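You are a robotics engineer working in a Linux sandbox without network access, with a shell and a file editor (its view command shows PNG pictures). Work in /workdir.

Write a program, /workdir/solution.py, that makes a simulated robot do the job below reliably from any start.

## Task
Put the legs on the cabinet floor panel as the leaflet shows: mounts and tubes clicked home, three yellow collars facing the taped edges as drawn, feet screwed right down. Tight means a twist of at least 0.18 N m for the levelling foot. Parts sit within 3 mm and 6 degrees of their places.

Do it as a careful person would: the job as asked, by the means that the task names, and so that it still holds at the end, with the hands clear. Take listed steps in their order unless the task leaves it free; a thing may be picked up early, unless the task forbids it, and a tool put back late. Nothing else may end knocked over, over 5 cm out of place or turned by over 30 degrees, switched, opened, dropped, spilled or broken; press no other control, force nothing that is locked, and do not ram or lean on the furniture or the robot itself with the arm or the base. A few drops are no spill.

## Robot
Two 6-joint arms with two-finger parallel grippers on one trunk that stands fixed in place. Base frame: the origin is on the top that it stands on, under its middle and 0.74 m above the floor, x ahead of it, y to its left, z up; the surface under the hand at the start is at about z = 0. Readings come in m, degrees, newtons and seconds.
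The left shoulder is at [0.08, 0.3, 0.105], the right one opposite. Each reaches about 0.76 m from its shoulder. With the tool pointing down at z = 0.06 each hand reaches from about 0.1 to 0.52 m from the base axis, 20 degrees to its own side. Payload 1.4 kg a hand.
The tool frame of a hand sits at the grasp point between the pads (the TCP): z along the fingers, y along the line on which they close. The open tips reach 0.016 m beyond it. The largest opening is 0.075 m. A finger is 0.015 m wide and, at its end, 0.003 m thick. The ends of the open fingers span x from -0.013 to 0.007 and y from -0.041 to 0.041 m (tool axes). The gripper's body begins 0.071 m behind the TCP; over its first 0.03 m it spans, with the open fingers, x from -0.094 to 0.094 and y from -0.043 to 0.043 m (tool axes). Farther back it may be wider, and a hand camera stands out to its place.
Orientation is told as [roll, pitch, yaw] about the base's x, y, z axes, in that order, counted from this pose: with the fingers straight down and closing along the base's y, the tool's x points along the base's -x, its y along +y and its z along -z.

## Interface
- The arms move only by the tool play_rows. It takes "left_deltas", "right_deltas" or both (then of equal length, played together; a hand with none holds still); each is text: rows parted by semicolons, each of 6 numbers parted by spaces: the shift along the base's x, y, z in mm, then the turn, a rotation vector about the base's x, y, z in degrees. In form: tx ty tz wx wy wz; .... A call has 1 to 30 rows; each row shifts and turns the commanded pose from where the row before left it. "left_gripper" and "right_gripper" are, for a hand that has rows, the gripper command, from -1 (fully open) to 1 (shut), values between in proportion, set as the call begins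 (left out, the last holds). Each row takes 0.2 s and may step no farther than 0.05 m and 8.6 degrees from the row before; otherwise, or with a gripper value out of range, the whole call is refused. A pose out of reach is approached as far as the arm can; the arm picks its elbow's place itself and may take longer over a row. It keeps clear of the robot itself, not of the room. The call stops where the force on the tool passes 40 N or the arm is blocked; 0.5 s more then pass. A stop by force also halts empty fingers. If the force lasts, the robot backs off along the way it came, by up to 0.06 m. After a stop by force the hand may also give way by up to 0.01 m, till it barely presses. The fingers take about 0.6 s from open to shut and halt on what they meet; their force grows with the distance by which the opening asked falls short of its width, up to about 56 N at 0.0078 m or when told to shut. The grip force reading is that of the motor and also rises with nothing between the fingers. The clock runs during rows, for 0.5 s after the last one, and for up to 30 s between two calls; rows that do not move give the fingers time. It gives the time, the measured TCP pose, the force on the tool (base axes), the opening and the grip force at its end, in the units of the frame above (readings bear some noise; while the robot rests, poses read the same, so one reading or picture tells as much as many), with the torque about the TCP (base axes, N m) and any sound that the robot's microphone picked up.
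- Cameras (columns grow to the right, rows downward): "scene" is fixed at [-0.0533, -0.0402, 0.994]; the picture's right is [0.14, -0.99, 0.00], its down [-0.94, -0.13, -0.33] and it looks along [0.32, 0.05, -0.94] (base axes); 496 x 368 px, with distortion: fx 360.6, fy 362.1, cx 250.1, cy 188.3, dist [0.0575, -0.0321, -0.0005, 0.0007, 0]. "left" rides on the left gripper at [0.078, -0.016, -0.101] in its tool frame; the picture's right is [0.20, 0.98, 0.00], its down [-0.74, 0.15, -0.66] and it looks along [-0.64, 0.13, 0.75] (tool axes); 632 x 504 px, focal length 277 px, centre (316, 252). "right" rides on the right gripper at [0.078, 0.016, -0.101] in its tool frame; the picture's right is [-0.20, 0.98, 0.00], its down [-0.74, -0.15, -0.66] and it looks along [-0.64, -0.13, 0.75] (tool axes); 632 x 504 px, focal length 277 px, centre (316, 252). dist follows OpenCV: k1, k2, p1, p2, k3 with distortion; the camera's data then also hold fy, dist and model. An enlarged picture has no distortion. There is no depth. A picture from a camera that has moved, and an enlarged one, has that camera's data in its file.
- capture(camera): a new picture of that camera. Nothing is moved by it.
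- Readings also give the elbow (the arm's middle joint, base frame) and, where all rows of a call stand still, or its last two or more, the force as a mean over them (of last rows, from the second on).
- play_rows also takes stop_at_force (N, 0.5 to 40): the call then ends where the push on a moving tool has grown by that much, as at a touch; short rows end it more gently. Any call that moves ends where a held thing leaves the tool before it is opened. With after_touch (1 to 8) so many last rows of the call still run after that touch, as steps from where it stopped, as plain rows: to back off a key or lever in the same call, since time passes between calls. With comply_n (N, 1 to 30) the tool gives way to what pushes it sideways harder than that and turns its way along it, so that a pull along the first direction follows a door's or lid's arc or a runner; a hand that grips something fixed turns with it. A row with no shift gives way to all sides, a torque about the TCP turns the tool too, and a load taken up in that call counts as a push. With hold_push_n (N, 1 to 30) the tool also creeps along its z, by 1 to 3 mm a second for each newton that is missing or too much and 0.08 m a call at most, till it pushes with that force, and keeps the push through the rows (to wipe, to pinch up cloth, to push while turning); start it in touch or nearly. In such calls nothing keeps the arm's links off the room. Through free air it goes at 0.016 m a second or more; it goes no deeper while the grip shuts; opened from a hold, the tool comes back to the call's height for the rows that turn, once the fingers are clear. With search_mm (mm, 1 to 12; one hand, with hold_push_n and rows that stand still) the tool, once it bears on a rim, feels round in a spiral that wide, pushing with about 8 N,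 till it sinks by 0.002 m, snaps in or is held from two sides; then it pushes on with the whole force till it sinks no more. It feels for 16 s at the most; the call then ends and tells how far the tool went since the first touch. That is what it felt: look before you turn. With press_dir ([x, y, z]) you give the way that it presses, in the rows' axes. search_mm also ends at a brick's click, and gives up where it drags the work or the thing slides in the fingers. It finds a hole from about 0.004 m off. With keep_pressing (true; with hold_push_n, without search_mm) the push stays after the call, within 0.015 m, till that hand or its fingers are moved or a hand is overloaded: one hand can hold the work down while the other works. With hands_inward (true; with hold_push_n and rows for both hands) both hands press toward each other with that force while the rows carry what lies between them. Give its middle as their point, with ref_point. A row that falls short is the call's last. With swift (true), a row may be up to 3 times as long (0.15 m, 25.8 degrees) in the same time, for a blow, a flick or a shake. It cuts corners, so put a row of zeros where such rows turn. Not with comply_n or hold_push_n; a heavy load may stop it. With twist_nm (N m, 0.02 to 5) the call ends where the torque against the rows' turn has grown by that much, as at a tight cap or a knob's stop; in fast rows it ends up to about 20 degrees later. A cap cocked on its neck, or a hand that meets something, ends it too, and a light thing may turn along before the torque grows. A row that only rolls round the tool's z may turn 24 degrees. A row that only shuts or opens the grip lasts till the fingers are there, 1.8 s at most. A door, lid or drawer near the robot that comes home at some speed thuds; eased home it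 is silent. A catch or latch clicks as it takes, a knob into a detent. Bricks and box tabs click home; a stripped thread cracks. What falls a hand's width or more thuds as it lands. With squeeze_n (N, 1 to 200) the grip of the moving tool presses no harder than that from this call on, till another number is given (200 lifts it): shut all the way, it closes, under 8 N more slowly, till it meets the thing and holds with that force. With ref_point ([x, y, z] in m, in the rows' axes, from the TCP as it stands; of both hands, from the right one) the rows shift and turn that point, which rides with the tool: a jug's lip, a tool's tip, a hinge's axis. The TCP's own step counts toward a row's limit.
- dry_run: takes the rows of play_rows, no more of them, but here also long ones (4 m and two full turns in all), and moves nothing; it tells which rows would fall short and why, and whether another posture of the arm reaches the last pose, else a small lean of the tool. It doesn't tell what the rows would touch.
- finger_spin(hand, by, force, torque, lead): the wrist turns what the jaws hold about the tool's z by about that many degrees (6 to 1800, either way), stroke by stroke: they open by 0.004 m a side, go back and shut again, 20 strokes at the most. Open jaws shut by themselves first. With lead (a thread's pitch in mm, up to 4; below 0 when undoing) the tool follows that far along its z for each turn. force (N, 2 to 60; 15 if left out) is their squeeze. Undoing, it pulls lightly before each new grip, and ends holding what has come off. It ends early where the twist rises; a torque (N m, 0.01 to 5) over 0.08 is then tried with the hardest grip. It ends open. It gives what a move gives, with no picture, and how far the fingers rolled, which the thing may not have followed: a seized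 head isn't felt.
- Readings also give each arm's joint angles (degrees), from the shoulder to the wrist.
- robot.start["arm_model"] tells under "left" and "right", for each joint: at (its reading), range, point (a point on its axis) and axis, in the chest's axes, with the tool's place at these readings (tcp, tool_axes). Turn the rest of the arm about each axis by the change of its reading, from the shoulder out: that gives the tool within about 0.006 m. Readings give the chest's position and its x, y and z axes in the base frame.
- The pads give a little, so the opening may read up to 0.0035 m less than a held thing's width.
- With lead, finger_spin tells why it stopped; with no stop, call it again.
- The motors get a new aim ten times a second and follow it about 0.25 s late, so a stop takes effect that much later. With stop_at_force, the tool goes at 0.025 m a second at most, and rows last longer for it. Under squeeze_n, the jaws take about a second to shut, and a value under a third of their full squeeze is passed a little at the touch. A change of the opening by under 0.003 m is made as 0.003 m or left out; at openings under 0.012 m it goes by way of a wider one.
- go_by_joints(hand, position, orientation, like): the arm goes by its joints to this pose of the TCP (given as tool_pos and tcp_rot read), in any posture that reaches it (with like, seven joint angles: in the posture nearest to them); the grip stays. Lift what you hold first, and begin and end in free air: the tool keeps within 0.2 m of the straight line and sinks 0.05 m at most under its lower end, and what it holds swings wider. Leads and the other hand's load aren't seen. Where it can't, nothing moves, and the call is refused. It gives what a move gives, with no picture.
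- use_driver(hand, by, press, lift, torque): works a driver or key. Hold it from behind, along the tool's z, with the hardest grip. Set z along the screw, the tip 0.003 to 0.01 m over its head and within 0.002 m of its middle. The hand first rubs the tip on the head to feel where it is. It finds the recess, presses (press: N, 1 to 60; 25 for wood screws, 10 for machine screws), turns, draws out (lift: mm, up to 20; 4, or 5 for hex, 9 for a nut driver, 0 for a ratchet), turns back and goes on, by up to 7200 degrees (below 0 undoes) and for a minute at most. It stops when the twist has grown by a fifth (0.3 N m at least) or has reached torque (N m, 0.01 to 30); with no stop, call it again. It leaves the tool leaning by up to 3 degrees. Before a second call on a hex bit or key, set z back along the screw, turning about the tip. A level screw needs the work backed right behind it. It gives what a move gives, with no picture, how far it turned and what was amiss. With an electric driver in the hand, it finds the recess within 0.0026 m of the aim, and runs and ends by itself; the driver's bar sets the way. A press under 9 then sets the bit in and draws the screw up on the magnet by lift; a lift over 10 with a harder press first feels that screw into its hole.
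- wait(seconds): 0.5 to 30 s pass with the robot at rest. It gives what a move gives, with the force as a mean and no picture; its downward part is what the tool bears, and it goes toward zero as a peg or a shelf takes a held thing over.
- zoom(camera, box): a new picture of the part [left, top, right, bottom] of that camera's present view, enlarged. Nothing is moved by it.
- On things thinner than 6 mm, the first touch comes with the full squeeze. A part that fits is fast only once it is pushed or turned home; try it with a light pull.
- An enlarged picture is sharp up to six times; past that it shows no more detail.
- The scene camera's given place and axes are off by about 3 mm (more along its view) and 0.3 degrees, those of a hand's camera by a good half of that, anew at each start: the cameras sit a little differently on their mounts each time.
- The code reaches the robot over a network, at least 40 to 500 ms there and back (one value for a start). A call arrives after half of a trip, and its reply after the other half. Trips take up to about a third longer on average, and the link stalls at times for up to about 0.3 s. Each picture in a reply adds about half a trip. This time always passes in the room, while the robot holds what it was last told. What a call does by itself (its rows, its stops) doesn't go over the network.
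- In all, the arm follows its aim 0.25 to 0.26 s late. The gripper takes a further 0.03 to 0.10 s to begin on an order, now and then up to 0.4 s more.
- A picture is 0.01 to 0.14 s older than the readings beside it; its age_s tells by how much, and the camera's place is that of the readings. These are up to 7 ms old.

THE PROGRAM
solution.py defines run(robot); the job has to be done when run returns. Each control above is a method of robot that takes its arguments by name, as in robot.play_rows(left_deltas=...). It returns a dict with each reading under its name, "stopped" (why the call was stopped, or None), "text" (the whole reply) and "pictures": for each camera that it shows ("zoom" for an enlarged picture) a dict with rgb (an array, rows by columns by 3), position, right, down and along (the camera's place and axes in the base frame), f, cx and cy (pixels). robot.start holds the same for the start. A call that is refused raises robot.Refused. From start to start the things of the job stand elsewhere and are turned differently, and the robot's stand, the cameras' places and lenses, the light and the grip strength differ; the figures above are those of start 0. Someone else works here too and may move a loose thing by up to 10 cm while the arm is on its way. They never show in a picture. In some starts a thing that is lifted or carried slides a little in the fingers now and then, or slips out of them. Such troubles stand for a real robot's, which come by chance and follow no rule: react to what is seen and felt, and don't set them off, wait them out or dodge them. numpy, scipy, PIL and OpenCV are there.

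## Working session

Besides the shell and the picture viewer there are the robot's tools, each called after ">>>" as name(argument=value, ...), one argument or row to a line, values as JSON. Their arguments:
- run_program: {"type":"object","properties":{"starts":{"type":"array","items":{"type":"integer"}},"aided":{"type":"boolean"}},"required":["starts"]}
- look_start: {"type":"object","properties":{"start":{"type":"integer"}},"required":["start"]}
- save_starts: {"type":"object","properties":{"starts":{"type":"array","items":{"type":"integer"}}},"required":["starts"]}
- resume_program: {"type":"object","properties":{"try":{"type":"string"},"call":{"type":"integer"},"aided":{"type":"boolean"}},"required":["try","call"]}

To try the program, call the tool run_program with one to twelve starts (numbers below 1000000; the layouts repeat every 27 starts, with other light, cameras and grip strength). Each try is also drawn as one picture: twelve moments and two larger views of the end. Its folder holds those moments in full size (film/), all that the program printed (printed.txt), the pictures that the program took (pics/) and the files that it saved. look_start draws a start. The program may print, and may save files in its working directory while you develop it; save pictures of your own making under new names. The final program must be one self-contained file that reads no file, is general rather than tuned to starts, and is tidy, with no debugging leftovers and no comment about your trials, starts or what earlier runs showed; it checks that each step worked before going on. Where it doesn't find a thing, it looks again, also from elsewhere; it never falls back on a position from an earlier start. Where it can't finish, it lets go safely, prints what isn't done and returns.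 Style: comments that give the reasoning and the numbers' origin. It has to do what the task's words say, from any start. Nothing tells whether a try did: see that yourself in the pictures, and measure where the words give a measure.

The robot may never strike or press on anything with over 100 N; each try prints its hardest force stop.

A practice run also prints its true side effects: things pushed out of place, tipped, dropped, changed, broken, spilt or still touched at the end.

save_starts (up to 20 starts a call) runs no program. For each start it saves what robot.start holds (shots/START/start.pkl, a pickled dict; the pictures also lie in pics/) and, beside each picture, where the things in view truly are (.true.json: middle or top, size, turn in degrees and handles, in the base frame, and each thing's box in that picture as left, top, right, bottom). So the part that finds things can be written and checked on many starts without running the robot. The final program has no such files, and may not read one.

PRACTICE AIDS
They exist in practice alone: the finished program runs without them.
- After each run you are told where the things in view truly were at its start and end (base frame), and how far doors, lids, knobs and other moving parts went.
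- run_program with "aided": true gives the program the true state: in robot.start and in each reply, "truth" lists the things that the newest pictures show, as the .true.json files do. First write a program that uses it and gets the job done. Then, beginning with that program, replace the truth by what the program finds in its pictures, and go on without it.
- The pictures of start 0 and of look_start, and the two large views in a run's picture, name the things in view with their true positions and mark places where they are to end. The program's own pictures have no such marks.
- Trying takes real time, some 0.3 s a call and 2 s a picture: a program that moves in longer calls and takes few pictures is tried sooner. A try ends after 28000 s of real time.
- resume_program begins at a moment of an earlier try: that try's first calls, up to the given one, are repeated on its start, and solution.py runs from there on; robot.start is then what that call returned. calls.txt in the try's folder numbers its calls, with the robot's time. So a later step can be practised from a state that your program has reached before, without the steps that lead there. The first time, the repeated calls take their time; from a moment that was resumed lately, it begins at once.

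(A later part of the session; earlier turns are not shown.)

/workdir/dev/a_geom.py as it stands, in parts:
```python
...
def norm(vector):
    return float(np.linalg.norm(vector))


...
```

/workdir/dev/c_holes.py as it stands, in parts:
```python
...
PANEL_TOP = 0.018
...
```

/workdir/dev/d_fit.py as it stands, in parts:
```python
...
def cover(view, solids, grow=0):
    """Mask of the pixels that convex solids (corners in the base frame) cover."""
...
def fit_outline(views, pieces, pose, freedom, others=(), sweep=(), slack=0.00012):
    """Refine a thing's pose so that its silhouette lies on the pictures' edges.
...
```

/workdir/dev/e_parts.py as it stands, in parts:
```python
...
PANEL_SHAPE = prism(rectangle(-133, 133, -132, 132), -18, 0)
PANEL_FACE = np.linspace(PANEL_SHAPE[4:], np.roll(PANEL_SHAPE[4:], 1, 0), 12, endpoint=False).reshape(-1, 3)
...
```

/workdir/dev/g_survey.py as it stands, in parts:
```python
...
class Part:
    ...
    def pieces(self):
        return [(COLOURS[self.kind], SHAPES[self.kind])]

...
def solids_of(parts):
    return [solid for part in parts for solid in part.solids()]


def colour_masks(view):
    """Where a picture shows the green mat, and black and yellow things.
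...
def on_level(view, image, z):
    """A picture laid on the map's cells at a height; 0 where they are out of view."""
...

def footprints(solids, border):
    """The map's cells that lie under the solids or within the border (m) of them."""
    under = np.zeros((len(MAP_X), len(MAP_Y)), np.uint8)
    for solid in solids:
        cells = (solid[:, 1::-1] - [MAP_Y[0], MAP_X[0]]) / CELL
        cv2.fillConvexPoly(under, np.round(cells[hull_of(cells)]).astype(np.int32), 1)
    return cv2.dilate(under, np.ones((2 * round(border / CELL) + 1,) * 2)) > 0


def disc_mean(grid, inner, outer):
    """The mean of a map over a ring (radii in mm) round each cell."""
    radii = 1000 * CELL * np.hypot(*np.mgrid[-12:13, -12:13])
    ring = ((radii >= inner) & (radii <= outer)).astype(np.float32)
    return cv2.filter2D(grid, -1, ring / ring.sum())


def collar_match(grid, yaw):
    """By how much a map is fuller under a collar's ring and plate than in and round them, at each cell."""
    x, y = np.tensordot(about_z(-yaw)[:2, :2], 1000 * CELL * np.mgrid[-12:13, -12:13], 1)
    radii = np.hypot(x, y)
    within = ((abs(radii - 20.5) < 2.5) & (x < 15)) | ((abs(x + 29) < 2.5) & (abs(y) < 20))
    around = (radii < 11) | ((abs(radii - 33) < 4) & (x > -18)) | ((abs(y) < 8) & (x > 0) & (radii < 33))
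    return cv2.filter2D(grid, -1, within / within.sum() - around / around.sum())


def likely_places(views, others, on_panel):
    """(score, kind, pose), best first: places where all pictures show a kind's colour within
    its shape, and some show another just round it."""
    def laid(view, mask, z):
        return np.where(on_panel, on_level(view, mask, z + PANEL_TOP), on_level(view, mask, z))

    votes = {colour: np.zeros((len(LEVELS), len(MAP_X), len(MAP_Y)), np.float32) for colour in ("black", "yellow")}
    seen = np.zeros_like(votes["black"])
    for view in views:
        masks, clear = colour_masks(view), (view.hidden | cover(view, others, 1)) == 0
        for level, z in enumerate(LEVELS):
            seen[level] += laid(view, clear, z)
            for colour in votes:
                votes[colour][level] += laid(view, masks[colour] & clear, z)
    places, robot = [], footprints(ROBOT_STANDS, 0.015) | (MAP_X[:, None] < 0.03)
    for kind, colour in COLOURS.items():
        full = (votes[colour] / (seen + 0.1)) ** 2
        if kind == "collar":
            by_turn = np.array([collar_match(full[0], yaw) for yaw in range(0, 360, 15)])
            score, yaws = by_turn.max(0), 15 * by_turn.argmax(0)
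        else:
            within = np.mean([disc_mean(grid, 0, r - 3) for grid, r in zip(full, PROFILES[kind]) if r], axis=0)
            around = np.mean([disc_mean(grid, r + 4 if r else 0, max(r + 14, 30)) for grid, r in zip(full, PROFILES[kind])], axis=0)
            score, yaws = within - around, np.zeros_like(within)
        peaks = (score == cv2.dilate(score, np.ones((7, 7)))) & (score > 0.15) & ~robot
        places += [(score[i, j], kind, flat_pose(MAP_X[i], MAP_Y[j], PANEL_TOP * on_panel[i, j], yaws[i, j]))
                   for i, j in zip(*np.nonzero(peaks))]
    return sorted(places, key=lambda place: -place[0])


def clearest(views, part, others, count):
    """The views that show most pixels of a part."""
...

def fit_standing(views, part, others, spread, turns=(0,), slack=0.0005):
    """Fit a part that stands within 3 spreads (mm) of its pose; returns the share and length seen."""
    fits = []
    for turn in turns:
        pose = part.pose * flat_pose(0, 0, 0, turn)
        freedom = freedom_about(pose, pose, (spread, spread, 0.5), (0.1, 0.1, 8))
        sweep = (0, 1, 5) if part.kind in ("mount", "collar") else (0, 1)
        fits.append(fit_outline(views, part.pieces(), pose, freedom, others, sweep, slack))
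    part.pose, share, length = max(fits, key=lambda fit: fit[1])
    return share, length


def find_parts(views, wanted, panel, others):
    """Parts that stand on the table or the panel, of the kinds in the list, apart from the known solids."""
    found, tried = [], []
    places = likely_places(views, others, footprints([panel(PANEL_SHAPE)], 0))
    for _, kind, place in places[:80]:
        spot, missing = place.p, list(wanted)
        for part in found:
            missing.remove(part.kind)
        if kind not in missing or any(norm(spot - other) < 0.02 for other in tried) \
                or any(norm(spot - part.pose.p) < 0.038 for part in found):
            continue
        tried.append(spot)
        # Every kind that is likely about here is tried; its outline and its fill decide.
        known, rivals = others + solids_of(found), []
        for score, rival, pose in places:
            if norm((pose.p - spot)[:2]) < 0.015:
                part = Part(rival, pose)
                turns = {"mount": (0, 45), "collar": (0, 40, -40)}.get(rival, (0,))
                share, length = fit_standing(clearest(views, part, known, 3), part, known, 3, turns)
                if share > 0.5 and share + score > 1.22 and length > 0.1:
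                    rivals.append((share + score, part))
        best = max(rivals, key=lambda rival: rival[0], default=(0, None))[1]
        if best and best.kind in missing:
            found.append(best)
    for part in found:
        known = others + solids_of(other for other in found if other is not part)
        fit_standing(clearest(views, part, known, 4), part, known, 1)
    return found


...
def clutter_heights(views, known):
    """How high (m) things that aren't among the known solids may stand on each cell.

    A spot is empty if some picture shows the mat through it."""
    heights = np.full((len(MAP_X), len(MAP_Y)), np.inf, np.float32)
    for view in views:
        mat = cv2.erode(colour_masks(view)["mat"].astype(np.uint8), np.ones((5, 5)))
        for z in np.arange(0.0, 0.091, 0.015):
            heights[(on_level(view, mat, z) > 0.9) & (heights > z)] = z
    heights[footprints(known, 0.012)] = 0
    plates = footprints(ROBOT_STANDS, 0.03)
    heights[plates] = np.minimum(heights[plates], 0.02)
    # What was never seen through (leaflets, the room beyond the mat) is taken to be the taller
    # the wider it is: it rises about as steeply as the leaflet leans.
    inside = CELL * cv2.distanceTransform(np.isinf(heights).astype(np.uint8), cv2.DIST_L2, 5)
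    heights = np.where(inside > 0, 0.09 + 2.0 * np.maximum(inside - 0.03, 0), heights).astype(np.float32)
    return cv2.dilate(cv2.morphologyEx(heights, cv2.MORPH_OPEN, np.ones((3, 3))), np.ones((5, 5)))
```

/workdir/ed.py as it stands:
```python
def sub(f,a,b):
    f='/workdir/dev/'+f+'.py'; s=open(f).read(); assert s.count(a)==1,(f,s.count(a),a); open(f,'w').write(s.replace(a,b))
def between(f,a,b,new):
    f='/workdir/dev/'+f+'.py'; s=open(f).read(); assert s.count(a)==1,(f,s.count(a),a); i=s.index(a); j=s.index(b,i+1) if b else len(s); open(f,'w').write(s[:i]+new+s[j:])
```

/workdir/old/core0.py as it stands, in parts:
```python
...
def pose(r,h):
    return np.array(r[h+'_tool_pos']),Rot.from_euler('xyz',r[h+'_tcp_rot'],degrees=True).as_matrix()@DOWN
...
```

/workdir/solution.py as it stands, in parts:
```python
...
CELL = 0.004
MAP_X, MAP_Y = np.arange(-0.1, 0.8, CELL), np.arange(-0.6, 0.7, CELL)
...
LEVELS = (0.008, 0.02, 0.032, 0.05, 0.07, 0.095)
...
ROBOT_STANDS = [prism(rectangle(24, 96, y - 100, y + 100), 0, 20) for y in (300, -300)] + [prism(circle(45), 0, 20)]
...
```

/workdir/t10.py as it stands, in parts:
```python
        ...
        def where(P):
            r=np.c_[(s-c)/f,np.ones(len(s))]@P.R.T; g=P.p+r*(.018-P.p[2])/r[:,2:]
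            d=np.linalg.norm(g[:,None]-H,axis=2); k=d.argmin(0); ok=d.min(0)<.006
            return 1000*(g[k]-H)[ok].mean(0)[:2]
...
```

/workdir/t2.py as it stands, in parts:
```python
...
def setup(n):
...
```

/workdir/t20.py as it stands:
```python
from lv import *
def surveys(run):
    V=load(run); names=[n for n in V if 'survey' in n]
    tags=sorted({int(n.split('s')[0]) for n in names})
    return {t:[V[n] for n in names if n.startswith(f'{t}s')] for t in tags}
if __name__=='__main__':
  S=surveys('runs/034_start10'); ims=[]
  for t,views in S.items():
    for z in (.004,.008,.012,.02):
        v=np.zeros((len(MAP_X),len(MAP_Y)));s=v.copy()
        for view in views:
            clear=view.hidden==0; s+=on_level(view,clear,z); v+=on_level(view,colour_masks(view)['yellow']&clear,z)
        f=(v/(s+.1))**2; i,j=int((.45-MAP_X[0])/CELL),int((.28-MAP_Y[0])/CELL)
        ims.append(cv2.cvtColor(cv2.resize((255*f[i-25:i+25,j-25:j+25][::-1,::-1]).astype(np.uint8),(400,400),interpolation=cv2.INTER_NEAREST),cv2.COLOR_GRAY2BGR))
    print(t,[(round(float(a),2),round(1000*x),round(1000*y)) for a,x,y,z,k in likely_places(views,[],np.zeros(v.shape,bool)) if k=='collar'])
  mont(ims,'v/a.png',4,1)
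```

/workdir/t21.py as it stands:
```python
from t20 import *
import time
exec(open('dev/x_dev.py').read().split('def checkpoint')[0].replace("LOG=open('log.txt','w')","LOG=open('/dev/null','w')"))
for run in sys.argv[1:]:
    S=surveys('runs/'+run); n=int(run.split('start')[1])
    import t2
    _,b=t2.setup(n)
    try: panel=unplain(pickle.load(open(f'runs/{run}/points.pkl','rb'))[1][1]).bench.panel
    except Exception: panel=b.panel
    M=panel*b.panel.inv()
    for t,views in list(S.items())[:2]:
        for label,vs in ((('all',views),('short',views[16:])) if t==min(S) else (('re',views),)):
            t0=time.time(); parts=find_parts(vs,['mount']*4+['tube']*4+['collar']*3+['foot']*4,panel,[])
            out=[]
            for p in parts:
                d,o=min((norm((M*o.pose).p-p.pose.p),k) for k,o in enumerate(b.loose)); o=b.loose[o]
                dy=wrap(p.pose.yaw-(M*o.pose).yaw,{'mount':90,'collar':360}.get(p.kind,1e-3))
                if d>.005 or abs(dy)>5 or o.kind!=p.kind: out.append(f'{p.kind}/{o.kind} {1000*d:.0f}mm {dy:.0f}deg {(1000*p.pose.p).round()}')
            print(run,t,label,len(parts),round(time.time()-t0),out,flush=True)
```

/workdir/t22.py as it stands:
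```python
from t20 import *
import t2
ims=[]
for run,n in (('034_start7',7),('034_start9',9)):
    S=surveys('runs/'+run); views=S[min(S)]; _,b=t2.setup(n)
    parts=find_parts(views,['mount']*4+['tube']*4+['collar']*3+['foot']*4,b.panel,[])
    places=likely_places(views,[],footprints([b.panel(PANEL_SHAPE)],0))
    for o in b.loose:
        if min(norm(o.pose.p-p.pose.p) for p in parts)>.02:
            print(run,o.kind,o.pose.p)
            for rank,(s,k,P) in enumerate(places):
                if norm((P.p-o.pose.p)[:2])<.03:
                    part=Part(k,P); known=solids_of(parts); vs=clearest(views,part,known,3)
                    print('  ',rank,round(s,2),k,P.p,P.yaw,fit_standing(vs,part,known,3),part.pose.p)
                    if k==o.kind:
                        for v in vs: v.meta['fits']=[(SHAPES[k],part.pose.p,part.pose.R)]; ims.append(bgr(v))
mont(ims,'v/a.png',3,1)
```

View /workdir/v/a.png

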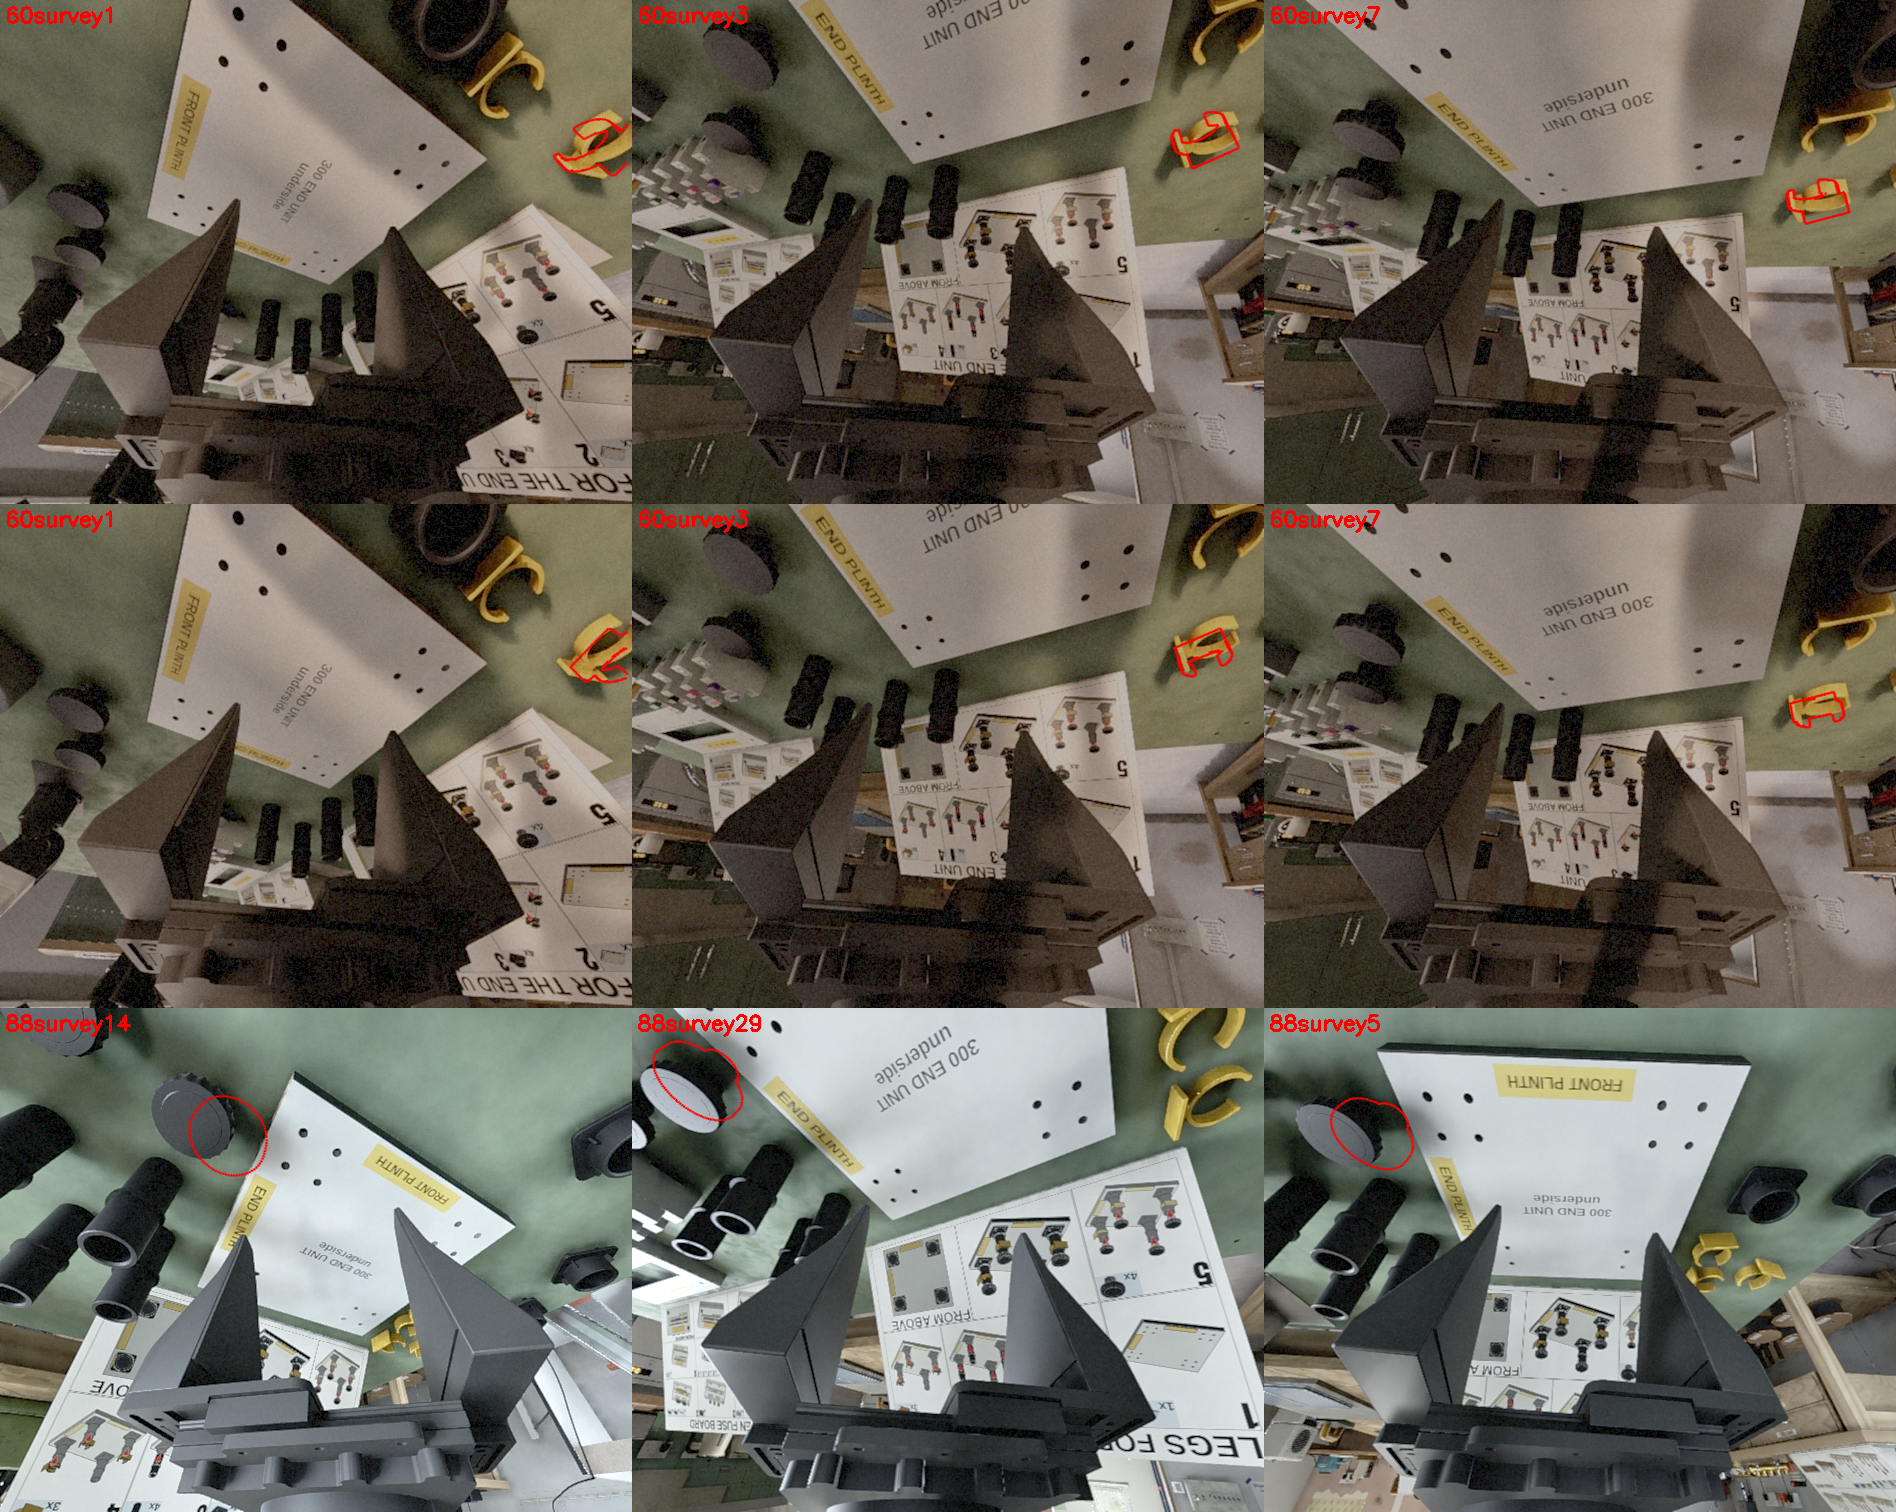

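```bash
cd /workdir; cat > /tmp/p2.py <<'E'
from ed import *
sub('g_survey','''    around = (radii < 11) | ((abs(radii - 33) < 4) & (x > -18)) | ((abs(y) < 8) & (x > 0) & (radii < 33))
''','''    # Seen only at a slant, the ring looks filled, so its inside counts for little.
    around = ((abs(radii - 33) < 4) & (x > -18)) + 0.4 * ((radii < 11) | ((abs(y) < 8) & (x > 0) & (radii < 29)))
''')
between('g_survey','def likely_places(','    places, robot = []','''def likely_places(views, others, panel):
    """(score, kind, pose), best first: places where all pictures show a kind's colour within
    its shape, and some show another just round it."""
    def laid(view, mask, z):
        return np.where(on_panel, on_level(view, mask, z + PANEL_TOP), on_level(view, mask, z))

    on_panel = footprints([panel(PANEL_SHAPE)], 0)
    votes = {colour: np.zeros((len(LEVELS), len(MAP_X), len(MAP_Y)), np.float32) for colour in ("black", "yellow")}
    seen = np.zeros_like(votes["black"])
    for view in views:
        masks, board = colour_masks(view), cover(view, [panel(PANEL_SHAPE)], 2)
        rim = board & ~cv2.erode(cover(view, [panel(PANEL_FACE)]), np.ones((5, 5)))
        clear = (view.hidden | rim | cover(view, others, 1)) == 0
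        # Glare turns black plastic grey, so off the panel grey counts in part.
        shown = {"black": np.maximum(masks["black"], 0.75 * (~masks["mat"] & ~masks["yellow"] & (board == 0))), "yellow": masks["yellow"]}
        for level, z in enumerate(LEVELS):
            seen[level] += laid(view, clear, z)
            for colour in votes:
                votes[colour][level] += laid(view, shown[colour] * clear, z)
''')
sub('g_survey',"likely_places(views, others, footprints([panel(PANEL_SHAPE)], 0))","likely_places(views, others, panel)")
sub('g_survey','"collar": (0, 40, -40)}','"collar": (0, 45, -45, 90, -90, 135, -135, 180)}')
sub('g_survey','''        fits.append(fit_outline(views, part.pieces(), pose, freedom, others, sweep, slack))
''','''        fits.append(fit_outline(views, part.pieces(), pose, freedom, others, sweep, slack))
        if fits[-1][1] > 0.85:
            break
''')
E
python3 /tmp/p2.py; sed -i 's/footprints(\[b.panel(PANEL_SHAPE)\],0)/b.panel/' t22.py; sed -i 's/if d>.005 or abs(dy)>5/if d>.013 or abs(dy)>5/' t21.py; sed -i 's/^mont(ims/if ims: mont(ims/' t22.py; python3 t22.py
(python3 t21.py 034_start{1,2,3,4,5,6} 028_start{1,2} > v/o1.txt 2>&1 &  python3 t21.py 034_start{7,8,9,10,11,12} 028_start3 > v/o2.txt 2>&1; wait; cat v/o1.txt v/o2.txt)
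```

```text
034_start7 mount [0.18 0.44 0.  ]
   38 0.45 mount [0.18 0.44 0.  ] 0.0 (0.657300591468811, 0.554) [ 0.17  0.43 -0.  ]
   50 0.37 foot [0.18 0.42 0.  ] 0.0 (0.45602288842201233, 0.33) [0.18 0.42 0.  ]
   59 0.27 tube [0.18 0.41 0.  ] 0.0 (0.35126417875289917, 0.678) [0.19 0.42 0.  ]
034_start9 foot [ 0.3  -0.15  0.  ]
   19 0.6 mount [ 0.31 -0.14  0.  ] 0.0 (0.31843993067741394, 0.764) [ 0.31 -0.15  0.  ]
   22 0.56 foot [ 0.3  -0.14  0.  ] 0.0 (0.5536174178123474, 0.598) [ 0.31 -0.15 -0.  ]
   45 0.39 tube [ 0.3  -0.14  0.  ] 0.0 (0.22593092918395996, 0.648) [ 0.29 -0.14  0.  ]
034_start1 60 all 15 5 []
034_start1 60 short 15 4 []
034_start2 60 all 15 5 []
034_start2 60 short 15 4 []
034_start2 508 re 4 8 []
034_start3 60 all 15 5 []
034_start3 60 short 15 4 []
034_start3 189 re 15 5 ['mount/mount 129mm -6deg [259. 123.  11.]', 'mount/foot 114mm 2deg [267. -61.   9.]']
034_start4 60 all 15 5 []
034_start4 60 short 15 4 []
034_start5 60 all 15 5 []
034_start5 60 short 15 3 []
034_start5 145 re 15 4 ['mount/collar 113mm -4deg [413. 227.  11.]', 'mount/mount 49mm -2deg [238. 347.   0.]', 'mount/mount 142mm 17deg [238. 218.  14.]']
034_start6 60 all 14 8 []
034_start6 60 short 15 4 []
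028_start1 60 all 15 5 []
028_start1 60 short 15 4 []
028_start2 60 all 15 4 []
028_start2 60 short 15 4 []
028_start2 466 re 4 7 []
034_start7 60 all 14 7 ['collar/collar 2mm 6deg [495. 361.  -1.]']
034_start7 60 short 14 4 []
034_start7 90 re 14 4 ['mount/mount 29mm -0deg [293. 363.   0.]']
034_start8 60 all 15 5 []
034_start8 60 short 15 4 []
034_start9 88 all 14 9 []
034_start9 88 short 14 8 []
034_start9 857 re 1 5 []
034_start10 60 all 14 7 []
034_start10 60 short 15 4 []
034_start10 151 re 15 5 ['mount/collar 111mm -2deg [423. 138.  14.]', 'mount/mount 58mm -5deg [246. 286.  -1.]']
034_start11 60 all 15 6 []
034_start11 60 short 15 4 ['collar/collar 6mm -8deg [482. 429.   0.]']
034_start12 60 all 15 5 []
034_start12 60 short 14 5 []
034_start12 173 re 14 6 ['mount/mount 32mm 12deg [274. 333.  -0.]', 'mount/foot 95mm 3deg [212.  51.   9.]']
028_start3 60 all 15 5 []
028_start3 60 short 15 4 []
028_start3 206 re 15 4 ['mount/mount 132mm -6deg [259. 123.  11.]', 'mount/collar 116mm -13deg [435. 129.  12.]', 'mount/foot 111mm 2deg [267. -61.  11.]']
```

```bash
cd /workdir; cat > /tmp/p3.py <<'E'
from ed import *
between('g_survey','        masks, board = colour_masks(view)','        for level, z in enumerate(LEVELS)','''        rim = cover(view, [panel(PANEL_SHAPE)], 2) & ~cv2.erode(cover(view, [panel(PANEL_FACE)]), np.ones((5, 5)))
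        masks, clear = colour_masks(view), (view.hidden | rim | cover(view, others, 1)) == 0    # the panel's rim is dark too
''')
sub('g_survey',"shown[colour] * clear","masks[colour] & clear")
E
python3 /tmp/p3.py; sed -i "s/(('034_start7',7),('034_start9',9))/(('034_start7',7),('034_start9',9),('034_start6',6),('034_start10',10))/" t22.py; python3 t22.py; cat > t23.py <<'E'
from t20 import *
import t2
# margins of true and false candidates
for run in sys.argv[1:]:
    n=int(run.split('start')[1]); S=surveys('runs/'+run); all_=S[min(S)]; _,b=t2.setup(n)
    for views in (all_,all_[16:]):
        parts=find_parts(views,['mount']*4+['tube']*4+['collar']*3+['foot']*4,b.panel,[]); good=[];bad=[]
        for s,k,P in likely_places(views,[],b.panel)[:80]:
            o=min(b.loose,key=lambda o:norm(o.pose.p-P.p)); d=norm((o.pose.p-P.p)[:2])
            if d<.02 and o.kind!=k or .02<=d<.038: continue
            part=Part(k,P); known=solids_of(p for p in parts if norm(p.pose.p-P.p)>.025)
            sh,ln=fit_standing(clearest(views,part,known,3),part,known,3,{"mount": (0, 45), "collar": (0, 45, -45, 90, -90, 135, -135, 180)}.get(k,(0,)))
            (good if d<.02 else bad).append((round(float(s+sh),2),round(sh,2),round(ln,2),k[0],*(1000*P.p[:2]).round().astype(int).tolist()))
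        print(run,len(parts),'good',sorted(good)[:2],'bad',sorted(bad)[-2:],flush=True)
E
(python3 t23.py 034_start{1,2,3,4,5,6} > v/o1.txt 2>&1 &  python3 t23.py 034_start{7,8,9,10,11,12} > v/o2.txt 2>&1; wait; cat v/o1.txt v/o2.txt)
```

```text
034_start9 foot [ 0.3  -0.15  0.  ]
   19 0.59 foot [ 0.3  -0.13  0.  ] 0.0 (0.2177698314189911, 0.602) [ 0.3  -0.12 -0.  ]
   31 0.52 mount [ 0.3  -0.14  0.  ] 0.0 (0.2728686034679413, 0.754) [ 0.3  -0.13  0.  ]
   60 0.31 tube [ 0.3  -0.14  0.  ] 0.0 (0.2253750115633011, 0.678) [ 0.3  -0.14  0.  ]
034_start1 15 good [(1.47, 0.81, 0.86, 't', 592, -68), (1.52, 0.95, 0.53, 'f', 124, -104)] bad [(0.83, 0.45, 0.35, 'f', 316, -400), (0.84, 0.32, 0.53, 'f', 240, -296)]
034_start1 15 good [(1.41, 0.63, 0.87, 'c', 416, 424), (1.42, 0.65, 0.85, 'c', 412, 344)] bad [(1.03, 0.65, 0.25, 't', 696, 696), (1.21, 0.75, 0.03, 'f', 796, -392)]
034_start2 15 good [(1.44, 0.82, 0.47, 'f', 188, -60), (1.52, 0.92, 0.48, 'f', 248, -168)] bad [(0.7, 0.07, 0.47, 'c', 348, 316), (0.73, 0.13, 0.35, 'c', 424, 396)]
034_start2 15 good [(1.5, 0.98, 0.38, 'm', 184, 344), (1.52, 0.92, 0.5, 'f', 248, -172)] bad [(0.98, 0.39, 0.07, 'f', 796, -392), (1.03, 0.49, 0.09, 'm', 796, -392)]
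034_start3 15 good [(1.27, 0.74, 0.56, 'f', 208, -224), (1.39, 0.86, 0.61, 'm', 128, 200)] bad [(0.85, 0.37, 0.4, 'm', 208, -408), (0.9, 0.52, 0.19, 'm', 104, 480)]
034_start3 15 good [(1.37, 0.81, 0.54, 'f', 304, -256), (1.39, 0.86, 0.61, 'm', 128, 200)] bad [(1.03, 0.53, 0.26, 'm', 184, 516), (1.04, 0.56, 0.19, 'm', 688, 496)]
034_start4 15 good [(1.43, 0.88, 0.43, 'f', 244, -236), (1.46, 0.93, 0.38, 'f', 208, -148)] bad [(0.89, 0.44, 0.19, 'f', 220, -320), (0.91, 0.46, 0.16, 'm', 64, 472)]
034_start4 15 good [(1.44, 0.96, 0.31, 'f', 108, -156), (1.45, 0.94, 0.49, 'f', 248, -240)] bad [(0.96, 0.31, 0.62, 'f', 796, -132), (0.99, 0.33, 0.37, 'c', 216, 616)]
034_start5 15 good [(1.39, 0.84, 0.38, 'f', 212, -168), (1.39, 0.88, 0.58, 't', 452, -124)] bad [(0.86, 0.36, 0.5, 'f', 256, -304), (0.93, 0.43, 0.39, 'f', 228, -304)]
034_start5 15 good [(1.37, 0.84, 0.38, 'f', 212, -168), (1.49, 0.62, 0.98, 'c', 412, 444)] bad [(1.04, 0.61, 0.26, 't', 696, 696), (1.08, 0.47, 0.17, 'm', 192, 556)]
034_start6 15 good [(1.26, 0.67, 0.5, 'f', 232, -264), (1.54, 0.86, 0.61, 'f', 300, -148)] bad [(0.77, 0.14, 0.68, 'c', 384, 224), (0.83, 0.43, 0.69, 'm', 220, -404)]
034_start6 15 good [(1.24, 0.75, 0.47, 'f', 232, -268), (1.44, 0.84, 0.54, 'f', 320, -252)] bad [(0.91, 0.46, 0.34, 'f', 256, -404), (0.92, 0.46, 0.15, 'm', 680, 648)]
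034_start7 15 good [(1.33, 0.61, 0.66, 'm', 300, 336), (1.38, 0.75, 0.56, 'f', 108, 8)] bad [(0.79, 0.32, 0.57, 'f', 584, -16), (0.85, 0.27, 0.37, 'c', 340, 336)]
034_start7 14 good [(1.32, 0.86, 0.24, 'm', 208, 336), (1.33, 0.81, 0.26, 'm', 300, 336)] bad [(1.24, 0.66, 0.18, 'c', 732, 684), (1.28, 0.68, 0.19, 'c', 716, 676)]
034_start8 15 good [(1.3, 0.77, 0.53, 'f', 264, -252), (1.45, 0.81, 0.5, 'f', 340, -148)] bad [(0.86, 0.45, 0.26, 'm', 96, 472), (0.93, 0.41, 0.7, 'm', 340, -300)]
034_start8 15 good [(1.42, 0.87, 0.5, 'f', 344, -156), (1.42, 0.91, 0.47, 'f', 268, -256)] bad [(1.04, 0.53, 0.24, 'm', 208, 516), (1.06, 0.58, 0.08, 'f', 672, 644)]
034_start9 14 good [(0.81, 0.22, 0.6, 'f', 300, -132), (1.27, 0.72, 0.53, 'f', 284, -220)] bad [(0.82, 0.46, 0.2, 'm', 72, 480), (0.91, 0.29, 0.32, 'c', 392, 232)]
034_start9 14 good [(0.76, 0.22, 0.62, 'f', 300, -128), (1.34, 0.82, 0.48, 'f', 284, -232)] bad [(0.82, 0.46, 0.2, 'm', 72, 480), (0.9, 0.3, 0.22, 'c', 392, 232)]
034_start10 15 good [(1.31, 0.69, 0.59, 'f', 256, -252), (1.49, 0.89, 0.51, 'f', 200, -168)] bad [(0.84, 0.44, 0.27, 'm', 80, 480), (0.89, 0.35, 0.44, 'm', 208, -420)]
034_start10 15 good [(1.47, 0.94, 0.54, 'f', 256, -256), (1.5, 0.98, 0.54, 'f', 120, -136)] bad [(1.03, 0.55, 0.14, 'm', 752, -16), (1.12, 0.62, 0.24, 'm', 196, 520)]
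034_start11 15 good [(1.43, 0.81, 0.36, 'f', 164, -100), (1.47, 0.75, 0.63, 'm', 168, 324)] bad [(0.84, 0.36, 0.39, 'c', 260, -8), (0.96, 0.49, 0.19, 'f', 196, -320)]
034_start11 15 good [(1.34, 0.82, 0.24, 'f', 160, -100), (1.42, 0.69, 0.91, 'c', 468, 428)] bad [(1.08, 0.57, 0.2, 'm', 200, 548), (1.11, 0.52, 0.15, 'c', 728, 672)]
034_start12 15 good [(1.5, 0.91, 0.79, 'm', 320, 456), (1.52, 0.88, 0.51, 'f', 292, -40)] bad [(0.79, 0.5, 0.18, 'f', 220, -260), (0.89, 0.52, 0.2, 'f', 212, -292)]
034_start12 14 good [(1.53, 0.87, 0.58, 'f', 296, -44), (1.54, 0.96, 0.35, 'f', 220, -44)] bad [(1.14, 0.6, 0.1, 'c', 728, 676), (1.15, 0.67, 0.16, 'm', 192, 564)]
```

```bash
cd /workdir; cat > /tmp/p4.py <<'E'
from ed import *
between('g_survey','        rim = cover(view, [panel(PANEL_SHAPE)], 2)','        for level, z in enumerate(LEVELS)','''        masks, clear = colour_masks(view), (view.hidden | cover(view, others, 1)) == 0
''')
sub('g_survey','''    places, robot = [], footprints(ROBOT_STANDS, 0.015) | (MAP_X[:, None] < 0.03)
''','''    on_table = disc_mean(np.float32(mat_seen(views, 0.0) | on_panel), 36, 48) > 0.3
    places, possible = [], on_table & ~footprints(ROBOT_STANDS, 0.015) & (MAP_X[:, None] > 0.03)
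''')
sub('g_survey',"& (score > 0.15) & ~robot","& (score > 0.15) & possible")
sub('g_survey','def footprints(','''def mat_seen(views, z):
    """The map's cells through which, at a height, some picture shows the mat."""
    mats = [cv2.erode(colour_masks(view)["mat"].astype(np.uint8), np.ones((5, 5))) for view in views]
    return np.any([on_level(view, mat, z) > 0.9 for view, mat in zip(views, mats)], axis=0)


def table_edge(views):
    """The y at which the mat ends on the left, beyond the left arm's base plate."""
    lengths = CELL * mat_seen(views, 0.0)[(MAP_X > 0) & (MAP_X < 0.6)].sum(0)
    return min(MAP_Y[(MAP_Y > 0.4) & (lengths < 0.12)], default=MAP_Y[-1])


def footprints(''')
between('g_survey','''    for view in views:
        mat = cv2.erode''','    heights[footprints(known, 0.012)]','''    for z in np.arange(0.09, -0.001, -0.015):
        heights[mat_seen(views, z)] = max(z, 0.0)
''')
sub('g_survey','''def fit_standing(views, part, others, spread, turns=(0,), slack=0.0005):
    """Fit a part that stands within 3 spreads (mm) of its pose; returns the share and length seen."""
    fits = []
    for turn in turns:
''','''def fit_standing(views, part, others, spreads, turns=(0,)):
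    """Fit a part that stands within 3 spreads (mm) of its pose; returns the share and length seen."""
    fits = []
    for spread, turn in itertools.product(spreads, turns):
''')
sub('g_survey',"others, sweep, slack))","others, sweep, 0.0005))")
sub('g_survey',"if fits[-1][1] > 0.85:","if fits[-1][1] > 0.8:")
sub('g_survey',"part, known, 3, turns)","part, known, (3,) if rival == \"collar\" else (3, 6), turns)")
sub('g_survey',"part, known, 1)","part, known, (1,))")
sub('g_survey',"share > 0.5 and share + score > 1.22","share > 0.45 and share + score > 1.1")
E
python3 /tmp/p4.py; sed -i 's/part,known,3,{/part,known,(3,) if k=="collar" else (3,6),{/; s/print(run,len(parts),/print(run,len(parts),round(table_edge(views),3),/' t23.py
(python3 t23.py 034_start{1,2,3,4,5,6} > v/o1.txt 2>&1 &  python3 t23.py 034_start{7,8,9,10,11,12} > v/o2.txt 2>&1; wait; cat v/o1.txt v/o2.txt)
```

```text
034_start1 15 0.516 good [(1.47, 0.81, 0.86, 't', 592, -68), (1.52, 0.95, 0.53, 'f', 124, -104)] bad [(0.84, 0.33, 0.15, 'f', 52, 520), (0.87, 0.43, 0.63, 'm', 236, -296)]
034_start1 15 0.516 good [(1.41, 0.63, 0.87, 'c', 416, 424), (1.42, 0.65, 0.85, 'c', 412, 344)] bad [(0.87, 0.43, 0.63, 'm', 236, -296), (0.87, 0.52, 0.17, 'm', 56, 528)]
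034_start2 15 0.5 good [(1.44, 0.82, 0.47, 'f', 188, -60), (1.52, 0.92, 0.48, 'f', 248, -168)] bad [(0.73, 0.13, 0.35, 'c', 424, 396), (0.8, 0.17, 0.37, 'c', 348, 312)]
034_start2 15 0.5 good [(1.5, 0.98, 0.38, 'm', 184, 344), (1.52, 0.92, 0.5, 'f', 248, -172)] bad [(0.81, 0.26, 0.69, 'c', 368, 280), (0.82, 0.21, 0.22, 'c', 348, 316)]
034_start3 15 0.408 good [(1.27, 0.74, 0.56, 'f', 208, -224), (1.39, 0.86, 0.61, 'm', 128, 200)] bad [(0.75, 0.44, 0.46, 'm', 236, -320), (0.78, 0.38, 0.43, 'f', 248, -328)]
034_start3 15 0.404 good [(1.37, 0.81, 0.54, 'f', 304, -256), (1.39, 0.86, 0.61, 'm', 128, 200)] bad [(0.91, 0.51, 0.51, 'm', 332, -292), (0.97, 0.41, 0.31, 'f', 344, -300)]
034_start4 15 0.408 good [(1.43, 0.88, 0.43, 'f', 244, -236), (1.46, 0.93, 0.38, 'f', 208, -148)] bad [(0.81, 0.47, 0.4, 'f', 228, -360), (0.9, 0.45, 0.19, 'f', 220, -320)]
034_start4 15 0.408 good [(1.44, 0.96, 0.31, 'f', 108, -156), (1.45, 0.94, 0.49, 'f', 248, -240)] bad [(0.93, 0.32, 0.72, 'm', 796, -136), (0.96, 0.31, 0.62, 'f', 796, -132)]
034_start5 15 0.504 good [(1.39, 0.84, 0.38, 'f', 212, -168), (1.39, 0.88, 0.58, 't', 452, -124)] bad [(0.93, 0.43, 0.37, 'f', 228, -304), (0.93, 0.45, 0.5, 'm', 220, -308)]
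034_start5 15 0.504 good [(1.37, 0.84, 0.38, 'f', 212, -168), (1.49, 0.62, 0.98, 'c', 412, 444)] bad [(0.93, 0.45, 0.5, 'm', 220, -308), (1.01, 0.54, 0.17, 'm', 60, 504)]
034_start6 15 0.408 good [(1.26, 0.67, 0.5, 'f', 232, -264), (1.53, 0.86, 0.61, 'f', 300, -148)] bad [(0.81, 0.41, 0.33, 'f', 352, -296), (0.83, 0.43, 0.69, 'm', 220, -404)]
034_start6 15 0.408 good [(1.24, 0.75, 0.47, 'f', 232, -268), (1.44, 0.84, 0.54, 'f', 320, -252)] bad [(0.91, 0.46, 0.34, 'f', 256, -404), (0.95, 0.5, 0.46, 'm', 248, -400)]
034_start7 15 0.512 good [(1.35, 0.63, 0.65, 'm', 300, 336), (1.39, 0.75, 0.57, 'f', 108, 8)] bad [(0.85, 0.27, 0.15, 'c', 340, 336), (0.85, 0.29, 0.05, 'c', 340, 352)]
034_start7 15 0.508 good [(1.31, 0.92, 0.24, 'm', 176, 436), (1.32, 0.86, 0.24, 'm', 208, 336)] bad [(0.87, 0.36, 0.17, 'f', 536, 48), (1.12, 0.63, 0.19, 'm', 660, 520)]
034_start8 15 0.408 good [(1.3, 0.77, 0.53, 'f', 264, -252), (1.45, 0.81, 0.5, 'f', 340, -148)] bad [(0.93, 0.4, 0.09, 'f', 48, -432), (0.93, 0.41, 0.7, 'm', 340, -300)]
034_start8 15 0.408 good [(1.42, 0.87, 0.5, 'f', 344, -156), (1.42, 0.91, 0.47, 'f', 268, -256)] bad [(0.93, 0.4, 0.09, 'f', 48, -432), (0.97, 0.41, 0.22, 'f', 284, 416)]
034_start9 15 0.412 good [(1.14, 0.56, 0.6, 'f', 300, -132), (1.26, 0.72, 0.53, 'f', 284, -220)] bad [(0.8, 0.19, 0.41, 'c', 392, 228), (0.81, 0.53, 0.55, 'm', 244, -404)]
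034_start9 15 0.412 good [(1.18, 0.65, 0.59, 'f', 300, -128), (1.34, 0.82, 0.48, 'f', 284, -232)] bad [(0.81, 0.53, 0.55, 'm', 244, -404), (0.9, 0.3, 0.22, 'c', 392, 232)]
034_start10 15 0.408 good [(1.31, 0.7, 0.59, 'f', 256, -252), (1.49, 0.89, 0.51, 'f', 200, -168)] bad [(0.71, 0.06, 0.41, 'c', 376, 252), (0.71, 0.43, 0.44, 'f', 220, -320)]
034_start10 15 0.408 good [(1.47, 0.94, 0.54, 'f', 256, -256), (1.5, 0.98, 0.54, 'f', 120, -136)] bad [(0.84, 0.48, 0.3, 'f', 240, -360), (0.87, 0.54, 0.22, 'f', 280, 416)]
034_start11 15 0.504 good [(1.43, 0.81, 0.36, 'f', 164, -100), (1.5, 0.74, 0.84, 'c', 484, 444)] bad [(0.81, 0.17, 0.05, 'c', 360, 324), (0.96, 0.49, 0.19, 'f', 196, -320)]
034_start11 15 0.504 good [(1.2, 0.82, 0.23, 'f', 184, -112), (1.34, 0.82, 0.24, 'f', 160, -100)] bad [(0.97, 0.47, 0.19, 'f', 208, -304), (1.06, 0.5, 0.39, 'c', 508, 288)]
034_start12 15 0.508 good [(1.5, 0.91, 0.79, 'm', 320, 456), (1.51, 0.88, 0.51, 'f', 292, -40)] bad [(0.86, 0.57, 0.18, 'f', 220, -260), (0.9, 0.52, 0.2, 'f', 212, -292)]
034_start12 14 0.508 good [(1.51, 0.87, 0.58, 'f', 296, -44), (1.54, 0.96, 0.35, 'f', 220, -44)] bad [(0.91, 0.57, 0.18, 'f', 220, -260), (0.92, 0.52, 0.15, 'f', 216, 508)]
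```

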